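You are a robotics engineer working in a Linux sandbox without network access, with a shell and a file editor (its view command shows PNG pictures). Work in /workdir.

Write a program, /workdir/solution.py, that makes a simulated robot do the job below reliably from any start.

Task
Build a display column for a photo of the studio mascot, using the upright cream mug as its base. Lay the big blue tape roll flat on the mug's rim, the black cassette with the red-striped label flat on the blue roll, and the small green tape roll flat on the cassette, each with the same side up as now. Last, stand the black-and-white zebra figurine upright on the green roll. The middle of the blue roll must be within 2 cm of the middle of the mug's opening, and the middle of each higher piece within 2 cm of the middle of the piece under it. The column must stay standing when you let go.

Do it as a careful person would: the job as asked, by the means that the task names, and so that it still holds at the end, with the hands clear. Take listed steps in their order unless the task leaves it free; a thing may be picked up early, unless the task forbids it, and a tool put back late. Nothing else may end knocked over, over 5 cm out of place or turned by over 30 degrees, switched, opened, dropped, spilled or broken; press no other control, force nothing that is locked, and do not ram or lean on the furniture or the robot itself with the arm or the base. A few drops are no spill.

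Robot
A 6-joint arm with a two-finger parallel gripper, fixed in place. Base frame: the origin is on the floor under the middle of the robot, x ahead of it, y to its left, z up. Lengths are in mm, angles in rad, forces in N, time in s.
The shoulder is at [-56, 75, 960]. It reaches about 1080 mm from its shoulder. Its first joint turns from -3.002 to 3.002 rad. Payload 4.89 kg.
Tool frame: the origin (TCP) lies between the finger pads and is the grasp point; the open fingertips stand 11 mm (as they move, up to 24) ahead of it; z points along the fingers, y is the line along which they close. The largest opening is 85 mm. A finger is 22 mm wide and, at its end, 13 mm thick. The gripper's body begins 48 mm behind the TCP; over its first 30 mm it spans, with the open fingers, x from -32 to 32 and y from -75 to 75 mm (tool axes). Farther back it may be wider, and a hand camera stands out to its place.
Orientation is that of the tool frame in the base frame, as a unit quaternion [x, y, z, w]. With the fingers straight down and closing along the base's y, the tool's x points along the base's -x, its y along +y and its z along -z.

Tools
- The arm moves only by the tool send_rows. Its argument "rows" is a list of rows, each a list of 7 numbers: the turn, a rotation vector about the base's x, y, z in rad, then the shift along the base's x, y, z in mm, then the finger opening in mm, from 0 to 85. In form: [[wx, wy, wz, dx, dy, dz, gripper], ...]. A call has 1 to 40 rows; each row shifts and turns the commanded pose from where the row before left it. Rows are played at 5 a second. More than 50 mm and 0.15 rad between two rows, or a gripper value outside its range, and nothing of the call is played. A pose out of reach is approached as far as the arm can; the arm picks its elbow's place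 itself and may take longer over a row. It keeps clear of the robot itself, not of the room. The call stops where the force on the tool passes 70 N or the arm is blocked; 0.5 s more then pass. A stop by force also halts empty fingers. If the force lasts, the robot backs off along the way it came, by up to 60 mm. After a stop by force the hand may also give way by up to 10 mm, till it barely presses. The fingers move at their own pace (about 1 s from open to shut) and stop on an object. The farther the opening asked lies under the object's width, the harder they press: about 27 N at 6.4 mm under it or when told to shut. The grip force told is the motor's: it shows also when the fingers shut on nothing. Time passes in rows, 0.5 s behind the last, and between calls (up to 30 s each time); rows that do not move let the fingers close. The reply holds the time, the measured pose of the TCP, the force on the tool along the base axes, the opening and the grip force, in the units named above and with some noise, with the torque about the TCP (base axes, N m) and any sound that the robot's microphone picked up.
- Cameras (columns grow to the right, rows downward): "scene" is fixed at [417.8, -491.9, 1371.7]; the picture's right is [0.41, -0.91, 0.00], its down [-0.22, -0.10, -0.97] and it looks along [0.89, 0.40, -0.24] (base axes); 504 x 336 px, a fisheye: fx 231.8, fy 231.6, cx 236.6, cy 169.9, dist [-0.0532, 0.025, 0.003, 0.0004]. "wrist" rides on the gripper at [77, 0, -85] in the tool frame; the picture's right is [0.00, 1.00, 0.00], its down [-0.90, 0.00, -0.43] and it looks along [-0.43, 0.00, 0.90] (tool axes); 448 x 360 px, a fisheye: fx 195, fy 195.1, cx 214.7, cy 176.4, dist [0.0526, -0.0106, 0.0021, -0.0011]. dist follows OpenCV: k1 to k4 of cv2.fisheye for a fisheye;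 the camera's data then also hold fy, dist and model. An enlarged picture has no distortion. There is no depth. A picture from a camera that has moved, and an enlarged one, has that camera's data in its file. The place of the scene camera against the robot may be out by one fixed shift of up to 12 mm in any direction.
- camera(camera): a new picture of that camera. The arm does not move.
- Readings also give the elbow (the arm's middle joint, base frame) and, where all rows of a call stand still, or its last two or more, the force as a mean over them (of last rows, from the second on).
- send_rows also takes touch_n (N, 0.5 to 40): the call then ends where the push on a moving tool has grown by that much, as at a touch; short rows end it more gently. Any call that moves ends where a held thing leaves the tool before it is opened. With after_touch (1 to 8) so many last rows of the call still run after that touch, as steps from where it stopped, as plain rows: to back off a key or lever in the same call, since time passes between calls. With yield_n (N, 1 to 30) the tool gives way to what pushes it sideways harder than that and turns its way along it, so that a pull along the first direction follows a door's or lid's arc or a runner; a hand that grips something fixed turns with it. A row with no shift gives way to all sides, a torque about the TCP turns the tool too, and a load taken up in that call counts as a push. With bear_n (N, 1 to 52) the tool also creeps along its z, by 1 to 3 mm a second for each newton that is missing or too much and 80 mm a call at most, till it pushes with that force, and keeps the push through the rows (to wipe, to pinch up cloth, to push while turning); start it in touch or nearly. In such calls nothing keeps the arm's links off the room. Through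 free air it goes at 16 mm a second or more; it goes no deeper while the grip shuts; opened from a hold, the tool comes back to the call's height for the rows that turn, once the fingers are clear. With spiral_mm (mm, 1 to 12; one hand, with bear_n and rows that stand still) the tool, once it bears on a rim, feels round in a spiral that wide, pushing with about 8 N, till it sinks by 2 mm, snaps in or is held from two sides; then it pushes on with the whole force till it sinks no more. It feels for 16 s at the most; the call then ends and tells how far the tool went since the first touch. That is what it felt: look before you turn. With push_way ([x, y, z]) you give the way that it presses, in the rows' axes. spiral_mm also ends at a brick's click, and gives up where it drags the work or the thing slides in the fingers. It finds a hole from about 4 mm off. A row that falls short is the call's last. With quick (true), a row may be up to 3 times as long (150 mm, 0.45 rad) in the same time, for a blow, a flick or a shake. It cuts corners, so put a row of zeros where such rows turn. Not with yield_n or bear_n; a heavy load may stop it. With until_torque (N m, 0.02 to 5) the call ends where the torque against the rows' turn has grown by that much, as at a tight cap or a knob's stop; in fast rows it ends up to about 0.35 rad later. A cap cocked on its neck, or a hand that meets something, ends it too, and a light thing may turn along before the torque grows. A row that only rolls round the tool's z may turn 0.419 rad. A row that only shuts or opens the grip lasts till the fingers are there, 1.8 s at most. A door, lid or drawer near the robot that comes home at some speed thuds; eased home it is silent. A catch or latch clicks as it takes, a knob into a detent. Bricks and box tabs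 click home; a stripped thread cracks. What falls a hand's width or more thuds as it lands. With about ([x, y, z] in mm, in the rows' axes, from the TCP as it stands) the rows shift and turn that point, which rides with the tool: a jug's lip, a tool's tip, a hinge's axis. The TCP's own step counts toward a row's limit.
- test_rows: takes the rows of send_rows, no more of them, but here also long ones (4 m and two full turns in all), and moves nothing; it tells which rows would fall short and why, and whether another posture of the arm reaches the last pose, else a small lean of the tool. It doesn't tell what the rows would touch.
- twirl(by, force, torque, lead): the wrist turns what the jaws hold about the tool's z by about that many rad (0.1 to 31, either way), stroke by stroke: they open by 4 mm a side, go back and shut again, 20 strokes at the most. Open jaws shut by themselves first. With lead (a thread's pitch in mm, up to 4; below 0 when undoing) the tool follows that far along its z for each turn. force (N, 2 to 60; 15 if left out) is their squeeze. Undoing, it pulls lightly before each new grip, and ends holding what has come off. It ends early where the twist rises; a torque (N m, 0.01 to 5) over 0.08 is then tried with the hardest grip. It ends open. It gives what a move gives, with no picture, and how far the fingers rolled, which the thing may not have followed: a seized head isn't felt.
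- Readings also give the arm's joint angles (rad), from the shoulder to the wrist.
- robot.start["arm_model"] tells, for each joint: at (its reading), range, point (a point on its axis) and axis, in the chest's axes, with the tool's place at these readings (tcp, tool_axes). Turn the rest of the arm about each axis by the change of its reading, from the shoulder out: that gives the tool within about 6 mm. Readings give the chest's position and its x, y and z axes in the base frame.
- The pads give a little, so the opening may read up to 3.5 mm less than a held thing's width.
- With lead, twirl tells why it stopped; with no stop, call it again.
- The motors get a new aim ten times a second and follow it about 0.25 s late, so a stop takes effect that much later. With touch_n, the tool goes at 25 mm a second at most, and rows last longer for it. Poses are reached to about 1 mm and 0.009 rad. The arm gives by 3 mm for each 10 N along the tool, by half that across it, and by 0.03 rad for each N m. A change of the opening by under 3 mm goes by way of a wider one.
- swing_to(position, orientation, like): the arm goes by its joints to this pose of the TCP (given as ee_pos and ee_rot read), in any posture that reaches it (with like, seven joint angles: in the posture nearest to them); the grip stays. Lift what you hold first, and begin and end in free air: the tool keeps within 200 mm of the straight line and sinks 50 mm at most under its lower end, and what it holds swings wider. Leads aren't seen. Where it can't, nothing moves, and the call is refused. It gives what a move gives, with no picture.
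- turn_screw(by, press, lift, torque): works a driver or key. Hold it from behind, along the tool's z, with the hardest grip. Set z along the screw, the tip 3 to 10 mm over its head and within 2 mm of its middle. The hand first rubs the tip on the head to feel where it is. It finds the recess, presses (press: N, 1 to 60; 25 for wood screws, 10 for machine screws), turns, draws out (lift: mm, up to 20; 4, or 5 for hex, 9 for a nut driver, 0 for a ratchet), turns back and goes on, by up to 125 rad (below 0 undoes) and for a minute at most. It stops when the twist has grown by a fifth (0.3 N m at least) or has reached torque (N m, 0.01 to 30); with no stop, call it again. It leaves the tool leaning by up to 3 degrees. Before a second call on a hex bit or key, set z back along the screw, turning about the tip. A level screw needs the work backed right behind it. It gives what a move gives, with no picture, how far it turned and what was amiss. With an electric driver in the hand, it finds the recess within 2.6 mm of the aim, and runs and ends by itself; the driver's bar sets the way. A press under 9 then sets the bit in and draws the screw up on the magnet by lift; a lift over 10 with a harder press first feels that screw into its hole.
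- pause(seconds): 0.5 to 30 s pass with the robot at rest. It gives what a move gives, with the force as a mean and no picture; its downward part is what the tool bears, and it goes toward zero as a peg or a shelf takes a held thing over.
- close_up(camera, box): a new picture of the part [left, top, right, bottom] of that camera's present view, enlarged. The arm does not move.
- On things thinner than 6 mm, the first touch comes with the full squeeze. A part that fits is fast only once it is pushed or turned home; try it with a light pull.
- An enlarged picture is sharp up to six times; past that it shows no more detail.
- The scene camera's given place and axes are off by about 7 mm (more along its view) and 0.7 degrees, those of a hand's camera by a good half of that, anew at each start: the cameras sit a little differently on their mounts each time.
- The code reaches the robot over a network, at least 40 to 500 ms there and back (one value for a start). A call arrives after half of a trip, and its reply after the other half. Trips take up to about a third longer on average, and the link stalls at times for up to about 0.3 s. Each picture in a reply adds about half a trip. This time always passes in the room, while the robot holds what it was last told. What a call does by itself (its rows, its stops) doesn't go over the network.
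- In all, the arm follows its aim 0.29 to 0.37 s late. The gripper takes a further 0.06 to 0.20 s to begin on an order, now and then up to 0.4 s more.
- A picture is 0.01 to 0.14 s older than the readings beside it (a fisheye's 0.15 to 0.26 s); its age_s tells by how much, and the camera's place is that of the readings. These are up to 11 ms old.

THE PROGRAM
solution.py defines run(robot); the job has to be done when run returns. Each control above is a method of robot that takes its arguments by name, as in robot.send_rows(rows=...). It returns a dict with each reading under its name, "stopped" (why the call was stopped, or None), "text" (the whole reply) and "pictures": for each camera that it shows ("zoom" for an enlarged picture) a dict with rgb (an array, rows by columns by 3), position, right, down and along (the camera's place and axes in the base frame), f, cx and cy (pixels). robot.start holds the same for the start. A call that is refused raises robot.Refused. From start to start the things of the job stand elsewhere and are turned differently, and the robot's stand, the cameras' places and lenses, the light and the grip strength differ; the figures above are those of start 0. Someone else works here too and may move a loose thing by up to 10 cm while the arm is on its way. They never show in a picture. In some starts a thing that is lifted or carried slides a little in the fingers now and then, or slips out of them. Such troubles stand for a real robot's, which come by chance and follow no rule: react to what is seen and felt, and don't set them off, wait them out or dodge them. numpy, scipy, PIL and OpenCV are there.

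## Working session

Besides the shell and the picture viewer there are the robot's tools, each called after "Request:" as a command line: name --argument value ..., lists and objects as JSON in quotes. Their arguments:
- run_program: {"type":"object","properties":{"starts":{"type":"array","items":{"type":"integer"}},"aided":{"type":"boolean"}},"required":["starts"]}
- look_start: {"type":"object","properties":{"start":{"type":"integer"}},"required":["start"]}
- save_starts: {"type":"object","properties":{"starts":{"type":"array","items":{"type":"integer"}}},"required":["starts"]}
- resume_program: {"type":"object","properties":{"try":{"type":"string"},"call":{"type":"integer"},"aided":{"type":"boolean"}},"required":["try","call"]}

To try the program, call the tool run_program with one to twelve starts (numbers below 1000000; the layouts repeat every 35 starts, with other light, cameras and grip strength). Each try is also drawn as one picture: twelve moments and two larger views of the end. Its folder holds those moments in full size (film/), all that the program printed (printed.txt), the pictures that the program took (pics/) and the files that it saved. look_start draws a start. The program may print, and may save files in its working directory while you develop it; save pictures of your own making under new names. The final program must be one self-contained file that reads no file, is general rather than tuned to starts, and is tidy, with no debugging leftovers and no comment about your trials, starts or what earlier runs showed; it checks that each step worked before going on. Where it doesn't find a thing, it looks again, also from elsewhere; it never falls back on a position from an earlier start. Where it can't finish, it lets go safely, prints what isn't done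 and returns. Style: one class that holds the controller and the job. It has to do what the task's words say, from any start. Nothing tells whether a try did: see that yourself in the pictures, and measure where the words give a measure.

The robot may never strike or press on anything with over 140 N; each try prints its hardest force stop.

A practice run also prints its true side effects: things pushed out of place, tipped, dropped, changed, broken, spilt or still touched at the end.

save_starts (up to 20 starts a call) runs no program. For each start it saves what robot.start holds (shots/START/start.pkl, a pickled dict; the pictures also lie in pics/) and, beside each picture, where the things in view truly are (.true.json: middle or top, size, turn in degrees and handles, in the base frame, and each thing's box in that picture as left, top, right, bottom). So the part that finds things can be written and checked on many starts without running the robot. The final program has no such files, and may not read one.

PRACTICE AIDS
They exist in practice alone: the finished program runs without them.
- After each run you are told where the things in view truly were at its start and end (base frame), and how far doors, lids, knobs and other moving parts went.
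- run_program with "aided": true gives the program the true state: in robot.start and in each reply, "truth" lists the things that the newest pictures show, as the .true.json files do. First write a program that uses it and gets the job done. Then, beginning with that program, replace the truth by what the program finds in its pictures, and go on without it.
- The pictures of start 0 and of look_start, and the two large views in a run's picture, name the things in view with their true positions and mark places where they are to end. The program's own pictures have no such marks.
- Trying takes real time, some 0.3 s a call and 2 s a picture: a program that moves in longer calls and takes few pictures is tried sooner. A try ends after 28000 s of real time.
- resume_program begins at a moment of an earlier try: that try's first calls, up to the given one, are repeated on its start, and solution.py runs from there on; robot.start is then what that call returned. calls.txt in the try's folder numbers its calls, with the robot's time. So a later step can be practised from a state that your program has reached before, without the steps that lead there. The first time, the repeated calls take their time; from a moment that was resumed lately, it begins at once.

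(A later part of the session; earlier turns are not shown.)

```bash
cd /workdir/src && cat 00_head.py 10_geometry.py 20_motion.py 30_camera.py
```

```text
"""Builds the mascot column: blue roll, cassette, green roll and zebra, stacked on the mug.

The hand camera finds the desk and the things on it. Every move is checked beforehand against a box
model of the furniture, every piece is measured again in the fingers, set down by touch and looked at.
Lengths are in mm and angles in rad. Poses are 4 x 4 matrices in the base frame.
"""
import functools
import itertools

import cv2
import numpy as np
from scipy.ndimage import gaussian_filter1d, median_filter
from scipy.optimize import least_squares
from scipy.sparse.csgraph import dijkstra
from scipy.spatial.transform import Rotation

UP = np.array([0.0, 0.0, 1.0])
DESK_TOP = 800.0
TOLERANCE = {"blue roll": 6, "cassette": 6, "green roll": 6, "zebra": 8.5}  # how far off its seat it may be left
HOVER = {"blue roll": 14, "cassette": 14, "green roll": 14, "zebra": 28}  # how far over its seat it is measured again
NO_WAY = "no free way"

# The furniture in the desk's own frame (origin under its front left corner, x to the back, y to the left):
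# middle x, y, length, width, turn in degrees, foot, top.
FURNITURE = {
    "wall": (825, -1250, 50, 3800, 0, 0, 2500),
    "desk": (350, -800, 700, 1600, 0, 770, 800),
    "piano": (110, -930, 280, 1210, 0, 660, 745),
    "shelf": (480, -725, 380, 1450, 0, 953, 972),
    "left post": (482, -9, 375, 18, 0, 800, 953),
    "middle post": (520, -500, 300, 30, 0, 800, 953),
    "rack": (585, -262, 170, 485, 0, 800, 930),
    "preamps": (502, -1205, 335, 450, 0, 800, 953),
    "recorder": (238, -67, 104, 100, -78, 800, 896),
    "interface": (281, -538, 164, 170, -91, 800, 860),
    "controller": (300, -805, 220, 340, 0, 800, 905),
    "keyboard": (130, -839, 115, 422, 0, 800, 817),
    "trackball": (162, -1135, 245, 100, 0, 800, 858),
    "synth": (215, -1428, 190, 445, 0, 800, 885),
    "synth keys": (62, -1428, 115, 445, 0, 800, 850),
    "left block": (442, -131, 397, 260, -62, 972, 1064),
    "left speaker": (487, -130, 330, 246, -68, 1064, 1304),
    "left top speaker": (453, -121, 382, 220, -64, 1304, 1519),
    "right block": (507, -1336, 397, 260, 62, 972, 1064),
    "right speaker": (540, -1410, 330, 246, 58, 1064, 1304),
    "right top speaker": (505, -1400, 390, 230, 60, 1304, 1519),
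    "screen": (472, -748, 55, 652, 0, 1025, 1470),
    "shelf clutter": (470, -730, 280, 470, 0, 972, 1005),
    "direct box": (327, -1040, 124, 76, -95, 972, 1013),
    "side table": (-675, -1950, 1350, 600, 0, 720, 750),
    "lamp shade": (240, 490, 150, 280, 0, 1170, 1360),
    "lamp pole": (260, 583, 40, 40, 0, 0, 1300),
}

# The robot's mast and the room in which its head turns, as prisms in the base frame: middle, half sizes, corner radius.
MAST = [((-97, -168, 1100), (0, 0, 400), 33.0), ((-97, -168, 1525), (0, 0, 53), 96.0)]

# The things as prisms in their own frames (origin in the middle of the foot): middle, half sizes, corner radius.
SOLIDS = {
    "mug": [((0, 0, 47.5), (0, 0, 47.5), 39.0), ((0, 0, 52), (0, 0, 36), 77.0)],
    "blue roll": [((0, 0, 12.5), (0, 0, 12.5), 56.0)],
    "cassette": [((0, 0, 4.5), (50, 32, 4.5), 0.0)],
    "green roll": [((0, 0, 9.5), (0, 0, 9.5), 31.0)],
    "zebra": [((0, 0, 22), (2, 0, 22), 23.0), ((12, 0, 65), (24, 2, 22), 12.0)],
}
HEIGHT = {"mug": 95, "blue roll": 25, "cassette": 9, "green roll": 19, "zebra": 87}
ORDER = list(HEIGHT)
ROLLS = ("blue roll", "green roll")
TURN_STEP = {"cassette": 0.13, "zebra": 0.17}  # for the search of things that are not round

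# A fit is believed if more than this share of the marks in view, and more than this number, lie on their edges.
GOOD_FIT = {"mug": (0.55, 19), "blue roll": (0.55, 20), "cassette": (0.67, 38), "green roll": (0.55, 15),
            "zebra": (0.65, 35)}

# A piece turned over in its place, about its x axis and about its y axis.
UPTURNED = {name: np.array([[[side, 0, 0, 0], [0, -side, 0, 0], [0, 0, -1, height], [0, 0, 0, 1]] for side in (1, -1)])
            for name, height in HEIGHT.items()}

# The zebra stands on the origin and faces along x. Its neck's sections (z, middle x, radius), its head's
# (x, middle z, radius), and their stripes: the width, then points as degrees round and mm along.
NECK = [(0, 0.5, 23.2), (13.6, 0.8, 21.9), (27.3, -1.4, 17.9), (41, -3, 15.1), (52.7, -3.9, 12.4), (62.4, -3.9, 7.8)]
HEAD = [(2, 56, 13.2), (9.7, 54.6, 14.9), (17.5, 52.8, 14.6), (25.4, 48.3, 12.2), (33.2, 42.6, 9.6)]
ZEBRA_BALLS = np.array([(x, 0, z, r) for z, x, r in NECK] + [(x, 0, z, r) for x, z, r in HEAD] + [(38, 0, 40, 12)])
NECK_STRIPES = [
    (3.4, [(0, 19.5), (15, 21), (27, 26.3), (33, 32.2), (38, 39)]),
    (2.2, [(0, 9.2), (20, 10.7), (38, 16.6), (52, 24.4), (60, 34), (65, 47)]),
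    (2.9, [(25, 2.8), (50, 9.7), (70, 17.5), (84, 28.3), (96, 42), (104, 55.5)]),
    (2.4, [(56, 2.8), (80, 13.1), (101, 25.3), (118, 37), (133, 49.7), (150, 54.6)]),
    (3.2, [(80, 2.8), (100, 11.7), (120, 21), (142, 29.7), (162, 34.6)]),
    (2.4, [(100, 2.4), (120, 9.7), (140, 16.1), (165, 21)]),
    (3.2, [(130, 2.8), (145, 6.3), (160, 8.7), (180, 9.2)]),
]
HEAD_STRIPES = [
    (2.2, [(0, 8.8), (60, 8.8), (95, 7.8), (130, 7.8)]),
    (2.2, [(0, 15.3), (160, 15.3)]),
    (2.0, [(0, 22), (70, 22.1), (140, 23.4), (180, 24.9)]),
    (1.8, [(0, 26.8), (70, 27.8), (120, 31.2)]),
]

# In the desk's frame: the lamp's bulb, where things may lie and where they may be put (x range, y range, height).
LAMP = (235, 425, 1244)
FREE_DESK = ((10, 480), (-640, -10), DESK_TOP)
BOX_TOP = ((280, 376), (-1110, -970), 1013)
SHELF_TOP = ((300, 480), (-1220, -930), 972)
DESK_FRONT = ((14, 230), (-600, -64), DESK_TOP)
BOX_MIDDLE = ((279, 335), (-1065, -1010), 1013)

# Weights on the logs of red, green and blue. Each gives about 1 across an edge out of such a colour.
BRIGHT = np.array([0.4, 0.4, 0.4])
BLUE = np.array([-0.6, 0.0, 0.6])
GREEN = np.array([-0.8, 1.6, -0.8])
RED = np.array([1.4, -1.4, 0.0])
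PALE = np.array([-2.0, 0.0, 2.0])

# How far a fit may move a pose: shifts and turns along its own axes, or along the tool's for a held piece.
ON_TABLE = np.array([15, 15, 0, 0, 0, 0.2])
LOOSE = np.array([6, 6, 6, 0.1, 0.1, 0.1])
IN_HAND = np.array([3, 1.5, 3, 0.03, 0.1, 0.03])
SMALL_SLIDE, LARGE_SLIDE = (4, 0.5, 4, 0.02, 0.1, 0.02), (11, 1.5, 11, 0.14, 0.35, 0.14)
MOUNT_SPREAD = np.array([3, 3, 4, 0.006, 0.006, 0.006])

# The arm: upper arm, forearm, the wrist's offset beside the arm's plane, wrist link, wrist to TCP.
UPPER_ARM, FOREARM, WRIST_SIDE, WRIST_LINK, HAND_LENGTH = 425.0, 392.0, 134.0, 100.0, 242.1
REACH = 1118  # from the shoulder to the farthest thing that the fingertips can still grip


class ColumnBuilder:
    """Controller and job. An InterruptedError is a trouble that is worth another try; a RuntimeError is not."""

    def __init__(self, robot):
        self.robot = robot
        self.reading = robot.start
        model = robot.start["arm_model"]
        self.base = np.add(model["point"][0], robot.start["chest position"])
        self.limits = np.delete(model["range"], 2, axis=0)
        self.mount = np.linalg.inv(self.tool()) @ self.camera_pose(robot.start["pictures"]["wrist"])
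        self.mount_error = np.zeros(6)  # how the hand camera's true seat differs from the given one
        self.grip = 85.0  # the opening that is asked of the fingers
        self.desk = None  # the desk's pose, once it is found
        self.places = {}  # where each thing was last seen
        self.column = ["mug"]  # what has been seen to stand in the column
        self.held = None  # the name of the piece in the fingers, and its pose in the tool's frame
        self.width = 0.0  # the opening at which it was gripped
        self.fallen = set()  # the pieces that may have landed upside down
        self.marks = self.make_marks()
        self.random = np.random.default_rng(0)

    # ---- Geometry

    @staticmethod
    def frame(position, turn=0.0):
        """Level poses, turned about the vertical."""
        pose = np.tile(np.eye(4), np.broadcast_shapes(np.shape(position)[:-1], np.shape(turn)) + (1, 1))
        pose[..., 0, 0] = pose[..., 1, 1] = np.cos(turn)
        pose[..., 1, 0], pose[..., 0, 1], pose[..., :3, 3] = np.sin(turn), -np.sin(turn), position
        return pose

    @staticmethod
    def grid(*axes):
        """Every combination of the values, a row each."""
        return np.stack(np.meshgrid(*axes, indexing="ij"), -1).reshape(-1, len(axes)).astype(float)

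    @staticmethod
    def turn_of(pose):
        return np.arctan2(pose[1, 0], pose[0, 0])

    @staticmethod
    def apply(pose, points):
        """Points given in the frame of a pose, or of each of many poses, as seen from outside."""
        shift = pose[:3, 3] if pose.ndim == 2 else pose[..., None, :3, 3]
        return np.asarray(points) @ np.swapaxes(pose[..., :3, :3], -1, -2) + shift

    @staticmethod
    def nudge(six):
        """The pose for a shift and a rotation vector."""
        pose = np.tile(np.eye(4), six.shape[:-1] + (1, 1))
        pose[..., :3, :3], pose[..., :3, 3] = Rotation.from_rotvec(six[..., 3:]).as_matrix(), six[..., :3]
        return pose

    @staticmethod
    def shifted(pose, by):
        pose = pose.copy()
        pose[..., :3, 3] += by
        return pose

    @staticmethod
    def hand_pose(position, heading, tilt):
        """Fingers down, leaning by tilt towards heading; they close along a level line across that heading."""
        heading, tilt = np.broadcast_arrays(heading, tilt)
        pose = np.zeros(heading.shape + (4, 4))
        pose[..., :3, 1] = np.stack([-np.sin(heading), np.cos(heading), 0 * tilt], -1)
        pose[..., :3, 2] = np.stack([np.sin(tilt) * np.cos(heading), np.sin(tilt) * np.sin(heading), -np.cos(tilt)], -1)
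        pose[..., :3, 0] = np.cross(pose[..., :3, 1], pose[..., :3, 2])
        pose[..., :3, 3], pose[..., 3, 3] = position, 1
        return pose

    def tool(self):
        pose = np.eye(4)
        pose[:3, :3], pose[:3, 3] = Rotation.from_quat(self.reading["ee_rot"]).as_matrix(), self.reading["ee_pos"]
        return pose

    def joints(self):
        return np.delete(self.reading["joint angles"], 2)

    # ---- The arm's shape and its clearance

    def forward(self, joints):
        """Tool poses and the centres of balls that cover the arm, for an array of joint angles."""
        swing, lift, bend, pitch, side, roll = np.moveaxis(joints, -1, 0)[..., None]
        ahead = np.concatenate([np.cos(swing), np.sin(swing), 0 * swing], -1)
        beside = np.cross(UP, ahead)
        elbow = self.base + UPPER_ARM * (np.sin(lift) * ahead + np.cos(lift) * UP)
        wrist = elbow + FOREARM * (np.sin(lift + bend) * ahead + np.cos(lift + bend) * UP)
        lean = lift + bend - pitch
        link = np.cos(lean) * ahead - np.sin(lean) * UP
        z = np.sin(side) * np.cross(link, -beside) + np.cos(side) * beside
        x = -np.cos(roll) * link - np.sin(roll) * np.cross(z, link)
        knuckle = wrist + WRIST_SIDE * beside
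        root = knuckle + WRIST_LINK * link
        pose = np.zeros(joints.shape[:-1] + (4, 4))
        pose[..., :3, :] = np.stack([x, np.cross(z, x), z, root + HAND_LENGTH * z], -1)
        pose[..., 3, 3] = 1
        balls = [(self.base + 138 * beside + k * (elbow - self.base), 68) for k in np.linspace(0, 1, 7)]
        balls += [(elbow + k * beside, 68) for k in (0, 70, 165)]
        balls += [(elbow + 7 * beside + k * (wrist - elbow), 46) for k in np.linspace(0.15, 1, 10)]
        balls += [(wrist + k * beside, 46) for k in (-25, 40, 70, 100)]
        balls += [(knuckle + k * link, 45) for k in (-32, 0, 33, 66)]
        balls += [(root + k * z, 43) for k in (-36, -10, 15, 40, 65, 90, 115)]
        return pose, np.stack([b[0] for b in balls], -2), np.array([b[1] for b in balls])

    def inverse(self, poses, posture=1):
        """Joint angles for an array of tool poses, and which poses can be reached. The elbow is up.
        In posture -1 the wrist is flipped, so that it lies above a leaning hand."""
        x, z = poses[..., :3, 0], poses[..., :3, 2]
        root = poses[..., :3, 3] - HAND_LENGTH * z - self.base
        radius = np.maximum(np.hypot(root[..., 0], root[..., 1]), WRIST_SIDE)
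        swing = np.arctan2(root[..., 1], root[..., 0]) - np.arcsin(WRIST_SIDE / radius)
        ahead = np.stack([np.cos(swing), np.sin(swing), 0 * swing], -1)
        beside = np.cross(UP, ahead)
        side = posture * np.arccos(np.clip(np.sum(z * beside, -1), -0.999, 0.999))
        link = np.cross(z, beside) / np.sin(side)[..., None]
        wrist = root - WRIST_LINK * link
        out, high = np.sum(wrist * ahead, -1), wrist[..., 2]
        cosine = (out ** 2 + high ** 2 - UPPER_ARM ** 2 - FOREARM ** 2) / (2 * UPPER_ARM * FOREARM)
        bend = np.arccos(np.clip(cosine, -1, 1))
        lift = np.arctan2(out, high) - np.arctan2(FOREARM * np.sin(bend), UPPER_ARM + FOREARM * np.cos(bend))
        pitch = lift + bend - np.arctan2(-link[..., 2], np.sum(link * ahead, -1))
        roll = np.arctan2(-np.sum(x * np.cross(z, link), -1), -np.sum(x * link, -1))
        joints = np.stack([swing, lift, bend, pitch, side, roll], -1)
        within = np.all((joints > self.limits[:, 0] + 0.04) & (joints < self.limits[:, 1] - 0.04), -1)
        return joints, within & (np.abs(np.sin(side)) > 0.35) & (radius > 230)

    @staticmethod
    def tip_length(opening):
        """How far the fingertips stand ahead of the TCP."""
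        return np.sqrt(57.15 ** 2 - (opening / 2 - 5.1) ** 2) - 32.6

    def hand_parts(self, opening, spacing=10):
        """Points on the surface of each part of the hand, in the tool's frame. The first four are the fingertips."""
        def box(*spans):
            grid = self.grid(*[np.linspace(low, high, int(abs(high - low) / spacing) + 2) for low, high in spans])
            return grid[np.any(np.isclose(grid[..., None], spans), axis=(1, 2))]

        def link(section, start, end):
            return np.concatenate([section + [0, *joint] for joint in np.linspace(start, end, 5)])

        half, tip = opening / 2, self.tip_length(opening)
        ball = box((-8, 8), (-8, 8), (-8, 8))
        ball *= 8 / np.linalg.norm(ball, axis=1, keepdims=True)
        side = [box((-11, 11), (half, half + 7.5), (tip - 37, tip)),
                box((-11, 11), (half + 7.5, half + 13), (tip - 37, tip - 5)),
                box((-12, 12), (half, half + 28), (tip - 56, tip - 39)),
                link(ball, (33, -81), (half + 29, tip - 35 - opening / 8)),
                link(box((-20, 20), (-7, 7), (-7, 7)), (13, -81), (half + 5, tip - 44))]
        angles, z = self.grid(np.arange(24) * np.pi / 12, (-128, -113, -98)).T
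        collar = np.stack([53 * np.cos(angles), 53 * np.sin(angles), z], -1)
        camera = self.apply(self.mount, box((-17, 17), (-15, 15), (-30, 0)))
        return [part * [1, sign, 1] for part in side for sign in (1, -1)] + [
            box((-22, 22), (-38, 38), (-100, -46)), box((-54, 32), (-18, 18), (-123, -78)), collar,
            box((38, 75), (-8, 8), (-128, -105)), camera]

    def obstacles(self, without=()):
< truncated lines 283-344 >
...nts = self.outline(name) if name in TURN_STEP else np.zeros((1, 3))
        return np.linalg.norm(self.apply(first - second, points), axis=1).max()

    def clearance(self, joints, opening=None, touched=(), enough=40, laden=True):
        """Room around the arm, the hand and what it holds, for each row of joint angles. The fingertips and the
        held piece may meet the things named as touched, and the hand may close round the first of these.
        Room to the mast counts threefold, since the robot keeps clear of that by itself."""
        poses, balls, radii = self.forward(joints)
        parts = self.hand_parts(self.reading["opening"] if opening is None else opening, 15)
        tips = parts[:4] + ([self.apply(self.held[1], self.outline(self.held[0]))] if self.held and laden else [])
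        return np.min([3 * self.gap(balls, radii.max(), self.prisms(MAST, np.eye(4)), enough),
                       self.gap(balls, radii, self.obstacles(), enough),
                       self.gap(self.apply(poses, np.concatenate(parts[4:])), 0, self.obstacles(touched[:1]), enough),
                       self.gap(self.apply(poses, np.concatenate(tips)), 0, self.obstacles(touched), enough)], 0)

    @staticmethod
    def outline(name, margin=0, levels=(-1, 1)):
        """Points around the feet and the tops of a thing's solids, in its own frame."""
        angles = np.linspace(0, 2 * np.pi, 24, endpoint=False) + 0.1
        round_ = np.stack([np.cos(angles), np.sin(angles), 0 * angles], -1)
        square = np.clip(2 * round_, -1, 1)
        return np.concatenate([middle + (square + level * UP) * half + (radius + margin) * round_ for level in levels
                               for middle, half, radius in SOLIDS[name][:1 if name == "mug" else 2]])

    # ---- Moving

    def send(self, poses, settle=2, **options):
        """Leads the tool from where it is through poses, a row each. Returns why it was stopped, if it was."""
        poses = [self.tool(), *poses]
        rows = [[*Rotation.from_matrix(b[:3, :3] @ a[:3, :3].T).as_rotvec().tolist(),
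                 *(b - a)[:3, 3].tolist(), self.grip] for a, b in zip(poses, poses[1:])]
        rows += [[0, 0, 0, 0, 0, 0, self.grip]] * settle
        for first in range(0, len(rows), 40):
            self.reading = self.robot.send_rows(rows=rows[first:first + 40], **options)
            if self.held and (self.reading["opening"] < 0.4 * self.width or "left the tool" in self.reading["text"]):
                name = self.held[0]
                self.held, self.places[name] = None, self.landing(name, self.tool() @ self.held[1])
                self.fallen.add(name)
                raise InterruptedError(f"the {name} slipped out of the fingers")
            if self.reading["stopped"]:
                return self.reading["stopped"]
            if "out of reach" in self.reading["text"] and np.linalg.norm((poses[-1] - self.tool())[:3, 3]) > 4:
                return NO_WAY
        return None

    @staticmethod
    def line(start, end, step):
        """Poses along the straight way from start (left out) to end."""
        turn = Rotation.from_matrix(end[:3, :3] @ start[:3, :3].T).as_rotvec()
        count = int(max(np.linalg.norm((end - start)[:3, 3]) / step, np.linalg.norm(turn) * 300 / step)) + 1
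        shares = np.linspace(0, 1, count + 1)[1:]
        poses = start + shares[:, None, None] * (end - start)
        poses[:, :3, :3] = Rotation.from_rotvec(shares[:, None] * turn).as_matrix() @ start[:3, :3]
        return poses

    def slide(self, pose, step=15, exact=False, **options):
        """A straight move; if exact, what is missed is made up for."""
        stopped = self.send(self.line(self.tool(), pose, step), **options)
        for _ in range(3 if exact else 0):
            if stopped or np.linalg.norm((pose - self.tool())[:3, 3]) < 0.7:
                break
            stopped = self.send(self.line(self.tool(), pose, step), **options)
        return stopped

    def set_grip(self, opening):
        self.grip = float(opening)
        self.send([], settle=3)

    def joint_line(self, start, end, step):
        """Joint angles from start (left out) to end, about step mm apart at the tool."""
        poses = self.forward(np.linspace(start, end, 33))[0]
        shift = np.linalg.norm(np.diff(poses[:, :3, 3], axis=0), axis=1)
        turn = Rotation.from_matrix(poses[1:, :3, :3] @ np.swapaxes(poses[:-1, :3, :3], 1, 2)).magnitude()
        count = int(32 * max(shift.max(), 270 * turn.max()) / step) + 1
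        return np.linspace(start, end, count + 1)[1:]

    def route(self, start, goal, margin=28):
        """Joint-space waypoints from start to goal that keep the margin, or what the two ends allow near them."""
        nodes = np.array([start, goal])
        ends, end_room = self.forward(nodes)[0][:, :3, 3], np.maximum(self.clearance(nodes) - 2, 0)

        def roomy(joints):
            places = self.forward(joints)[0][:, :3, 3]
            needed = (end_room + 0.1 * np.linalg.norm(places[:, None] - ends, axis=-1)).min(1)
            off_base = np.linalg.norm((places - self.base)[:, :2], axis=1) > 290
            return off_base & (self.clearance(joints) >= np.minimum(margin, needed))

        @functools.cache
        def free(a, b):
            return roomy(self.joint_line(nodes[a], nodes[b], 12)).all()

        if free(0, 1):
            return [goal]
        count = 1200
        shares = self.random.uniform(-0.5, 1.5, (count, 1)).clip(0, 1).repeat(6, 1)
        shares[::3, 0] = self.random.uniform(0, 1, count // 3)
        lengths = self.random.uniform(30, 330, (count, 1))
        up_and_out = self.random.uniform([-1, -0.6, -0.1], [0.1, 0.6, 1], (count, 3)) @ self.desk[:3, :3].T
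        poses = self.shifted(self.forward(start + shares * (goal - start))[0], lengths * up_and_out)
        vias, reached = self.inverse(poses, np.sign(goal[4]))
        nodes = np.concatenate([nodes, vias[reached][roomy(vias[reached])]])
        costs = np.sum(((nodes[:, None] - nodes) * [6, 5, 3, 2, 2, 1]) ** 2, -1) + 0.1
        for _ in range(40):
            towards_goal = dijkstra(costs, indices=1, return_predecessors=True)[1]
            path = [0]
            while path[-1] != 1:
                path.append(towards_goal[path[-1]])
            blocked = [step for step in itertools.pairwise(path) if not free(*step)]
            if not blocked:
                short = [0]
                while short[-1] != 1:
                    short.append(next(node for node in reversed(path) if free(short[-1], node)))
                return list(nodes[short[1:]])
            for a, b in blocked:
                costs[a, b] = costs[b, a] = 1e9
        return None

    def lookout(self, heading):
        """A tool pose high up, near the robot and clear of its mast, from which the camera sees along a heading."""
        bearing = np.clip(heading, -0.75, 0.6)
        return self.hand_pose(self.base + [390 * np.cos(bearing), 390 * np.sin(bearing), 340], heading, 0.3)

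    def travel(self, pose, posture=1):
        """Goes through free air to a pose. Returns why it did not get there, if it did not."""
        if np.sign(self.joints()[4]) != posture:
            stopped = self.flip_wrist(posture)
            if stopped:
                return stopped
        goal, reached = self.inverse(pose, posture)
        return self.drive(goal) if reached else NO_WAY

    def lift_clear(self):
        """Lifts the hand out of a tight spot, slanting away from whatever stands close."""
        headings, slants = self.grid(np.arange(12) * np.pi / 6, (0, 0.45, 0.9, 1.2)).T
        back = -self.hand_pose(0 * UP, headings, slants)[:, None, :3, 2]
        ways = self.frame(np.cumsum([3, 4, 5, 7, 8, 9, 10, 10])[:, None] * back) @ self.tool()
        joints, reached = self.inverse(ways, np.sign(self.joints()[4]))
        room = self.clearance(joints.reshape(-1, 6), enough=20).reshape(reached.shape)
        self.send(ways[np.argmax(np.where(reached, room, -20).mean(1) - slants)])

    def drive(self, goal):
        """Goes through free air to joint angles of the same posture. Returns why it did not, if it did not."""
        for _ in range(2):
            if self.clearance(self.joints()[None])[0] < 1:
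                self.lift_clear()
        waypoints = self.route(self.joints(), goal)
        if waypoints is None:
            return NO_WAY
        way = np.concatenate([self.joint_line(a, b, 36) for a, b in itertools.pairwise([self.joints(), *waypoints])])
        return self.send(self.forward(way)[0], settle=3)

    def flip_wrist(self, posture):
        """Takes the wrist into its other posture, high above the desk. Returns why it did not, if it did not."""
        ways = []
        for heading in (0, -0.3, 0.3, -0.6):
            plain = self.inverse(self.lookout(heading))[0]
            ways.append(self.joint_line(*[np.array([*plain[:3], -0.6, -plain[4], 0]), plain][::posture], 36))
        way = max(ways, key=lambda way: self.clearance(way, enough=100).min())
        if self.clearance(way).min() < 30:
            return NO_WAY
        before, after = way[way[:, 4] * posture < -0.3], way[way[:, 4] * posture > 0.3]
        return (self.drive(before[0]) or self.send(self.forward(before[1:])[0]) or self.swing(after[0])
                or self.send(self.forward(after[1:])[0]))

    def swing(self, joints):
        """Lets the robot go by its joints to these angles. Returns why it was stopped, if it was."""
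        pose = self.forward(joints)[0]
        self.reading = self.robot.swing_to(position=pose[:3, 3].tolist(), like=np.insert(joints, 2, 0).tolist(),
                                           orientation=Rotation.from_matrix(pose[:3, :3]).as_quat().tolist())
        return self.reading["stopped"]

    def rank(self, ways, costs, opening=None, touched=(), least=4, posture=1):
        """Sorts ways (rows of tool poses) by their cost, the room along them and the arm's travel to them.
        Returns the numbers and the costs of those that can be reached with the least room.
        A held piece is taken to stay in the hand for the first two poses of a way."""
        joints, reached = self.inverse(ways, posture)
        numbers = np.flatnonzero(reached.all(1))
        room = np.full(len(ways), 35.0)
        for k in reversed(range(ways.shape[1])):
            if len(numbers):
                here = self.clearance(joints[numbers, k], opening, touched, 35, laden=k < 2)
                room[numbers] = np.minimum(room[numbers], here)
                numbers = numbers[room[numbers] >= least]
        first = joints[numbers, 0]
        costs = (costs[numbers] + 20 / room[numbers] + 0.12 * np.linalg.norm(first - self.joints(), axis=1)
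                 + 0.15 * np.maximum(np.abs(first[:, 5]) - 1.6, 0) + np.maximum(0.6 - first[:, 2], 0))
        return numbers[costs.argsort()], np.sort(costs)

    def go_to_any(self, poses, posture=1):
        """Goes to the first of the poses to which there is a way, and returns its number."""
        for number, pose in enumerate(poses[:8]):
            stopped = self.travel(pose, posture)
            if not stopped:
                return number
            if stopped != NO_WAY:
                raise InterruptedError(f"the arm was stopped on its way: {stopped}")
        return None

    # ---- Pictures

    @staticmethod
    def camera_pose(picture):
        pose = np.eye(4)
        pose[:3] = np.column_stack([picture[key] for key in ("right", "down", "along", "position")])
        return pose

    def eye(self, picture, mount_error=None):
        """Where the hand camera truly was for a picture."""
        return self.camera_pose(picture) @ self.nudge(self.mount_error if mount_error is None else mount_error)

    @staticmethod
    def lens(picture, seen):
        """Pixels of points given in the camera's frame."""
        flat, depth = seen[..., :2], seen[..., 2:]
        if picture.get("model") == "fisheye":
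            radius = np.linalg.norm(flat, axis=-1, keepdims=True) + 1e-9
            angle = np.arctan2(radius, depth)
            flat = flat * (angle / radius * np.polyval(np.float32([*picture["dist"][::-1], 1]), angle ** 2))
        else:
            flat = flat / np.maximum(depth, 1e-3)
        focal = np.float32([picture["f"], picture.get("fy", picture["f"])])
        return flat * focal + np.float32([picture["cx"], picture["cy"]])

    def project(self, picture, points):
        return self.lens(picture, self.apply(np.linalg.inv(self.eye(picture)), points))

    @staticmethod
    def sample(image, pixels):
        flat = np.clip(pixels, -50, 2000).astype(np.float32).reshape(len(pixels), -1, 2)
        return cv2.remap(image, flat, None, cv2.INTER_LINEAR).reshape(pixels.shape[:-1] + image.shape[2:])

    def prepare(self, picture):
        """Adds a picture's colours as floats and a mask of what is neither the hand nor the lens's rim."""
        height, width = picture["rgb"].shape[:2]
        clear = np.ones((height, width), np.float32)
        if picture.get("model") == "fisheye":
            rows, columns = np.indices((height, width))
            clear[np.hypot(columns - picture["cx"], rows - picture["cy"]) > 1.13 * picture["f"]] = 0
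        to_camera = np.linalg.inv(self.mount @ self.nudge(self.mount_error))
        for part in self.hand_parts(np.clip(self.reading["opening"], 0, 85))[:11]:
            seen = self.apply(to_camera, part)
            pixels = np.clip(self.lens(picture, seen[seen[:, 2] > 8]), -5000, 5000)
            cv2.fillConvexPoly(clear, cv2.convexHull(pixels.astype(np.int32)), 0)
        grow = 2 * int(picture["f"] * 0.015) + 1
        return dict(picture, colour=picture["rgb"] + np.float32(12), clear=cv2.erode(clear, np.ones((grow, grow))))

    @staticmethod
    def masked(name, picture):
        """For the mug, masks all that is blue or green, since that too is paler than the wood."""
        if name != "mug":
            return picture
        red, green, blue = cv2.split(cv2.GaussianBlur(picture["colour"], (0, 0), 1))
        plain = np.float32(np.maximum(green, blue) < 1.1 * red)
        return dict(picture, clear=picture["clear"] * cv2.erode(plain, np.ones((7, 7))))

    def look(self):
        return self.prepare(self.robot.camera(camera="wrist")["pictures"]["wrist"])

    def look_closely(self, points):
        """An enlarged picture that holds the points."""
        wide = self.robot.start["pictures"]["wrist"]
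        eye = self.tool() @ self.mount @ self.nudge(self.mount_error)
        pixels = self.lens(wide, self.apply(np.linalg.inv(eye), points))
        size = np.array(wide["rgb"].shape[1::-1])
        half = np.clip(np.ptp(pixels, axis=0).max() / 2 + 4, 36, 150)
        middle = np.clip((pixels.min(0) + pixels.max(0)) / 2, half, size - half)
        box = np.concatenate([middle - half, middle + half]).round().astype(int).tolist()
        return self.prepare(self.robot.close_up(camera="wrist", box=box)["pictures"]["zoom"])
```

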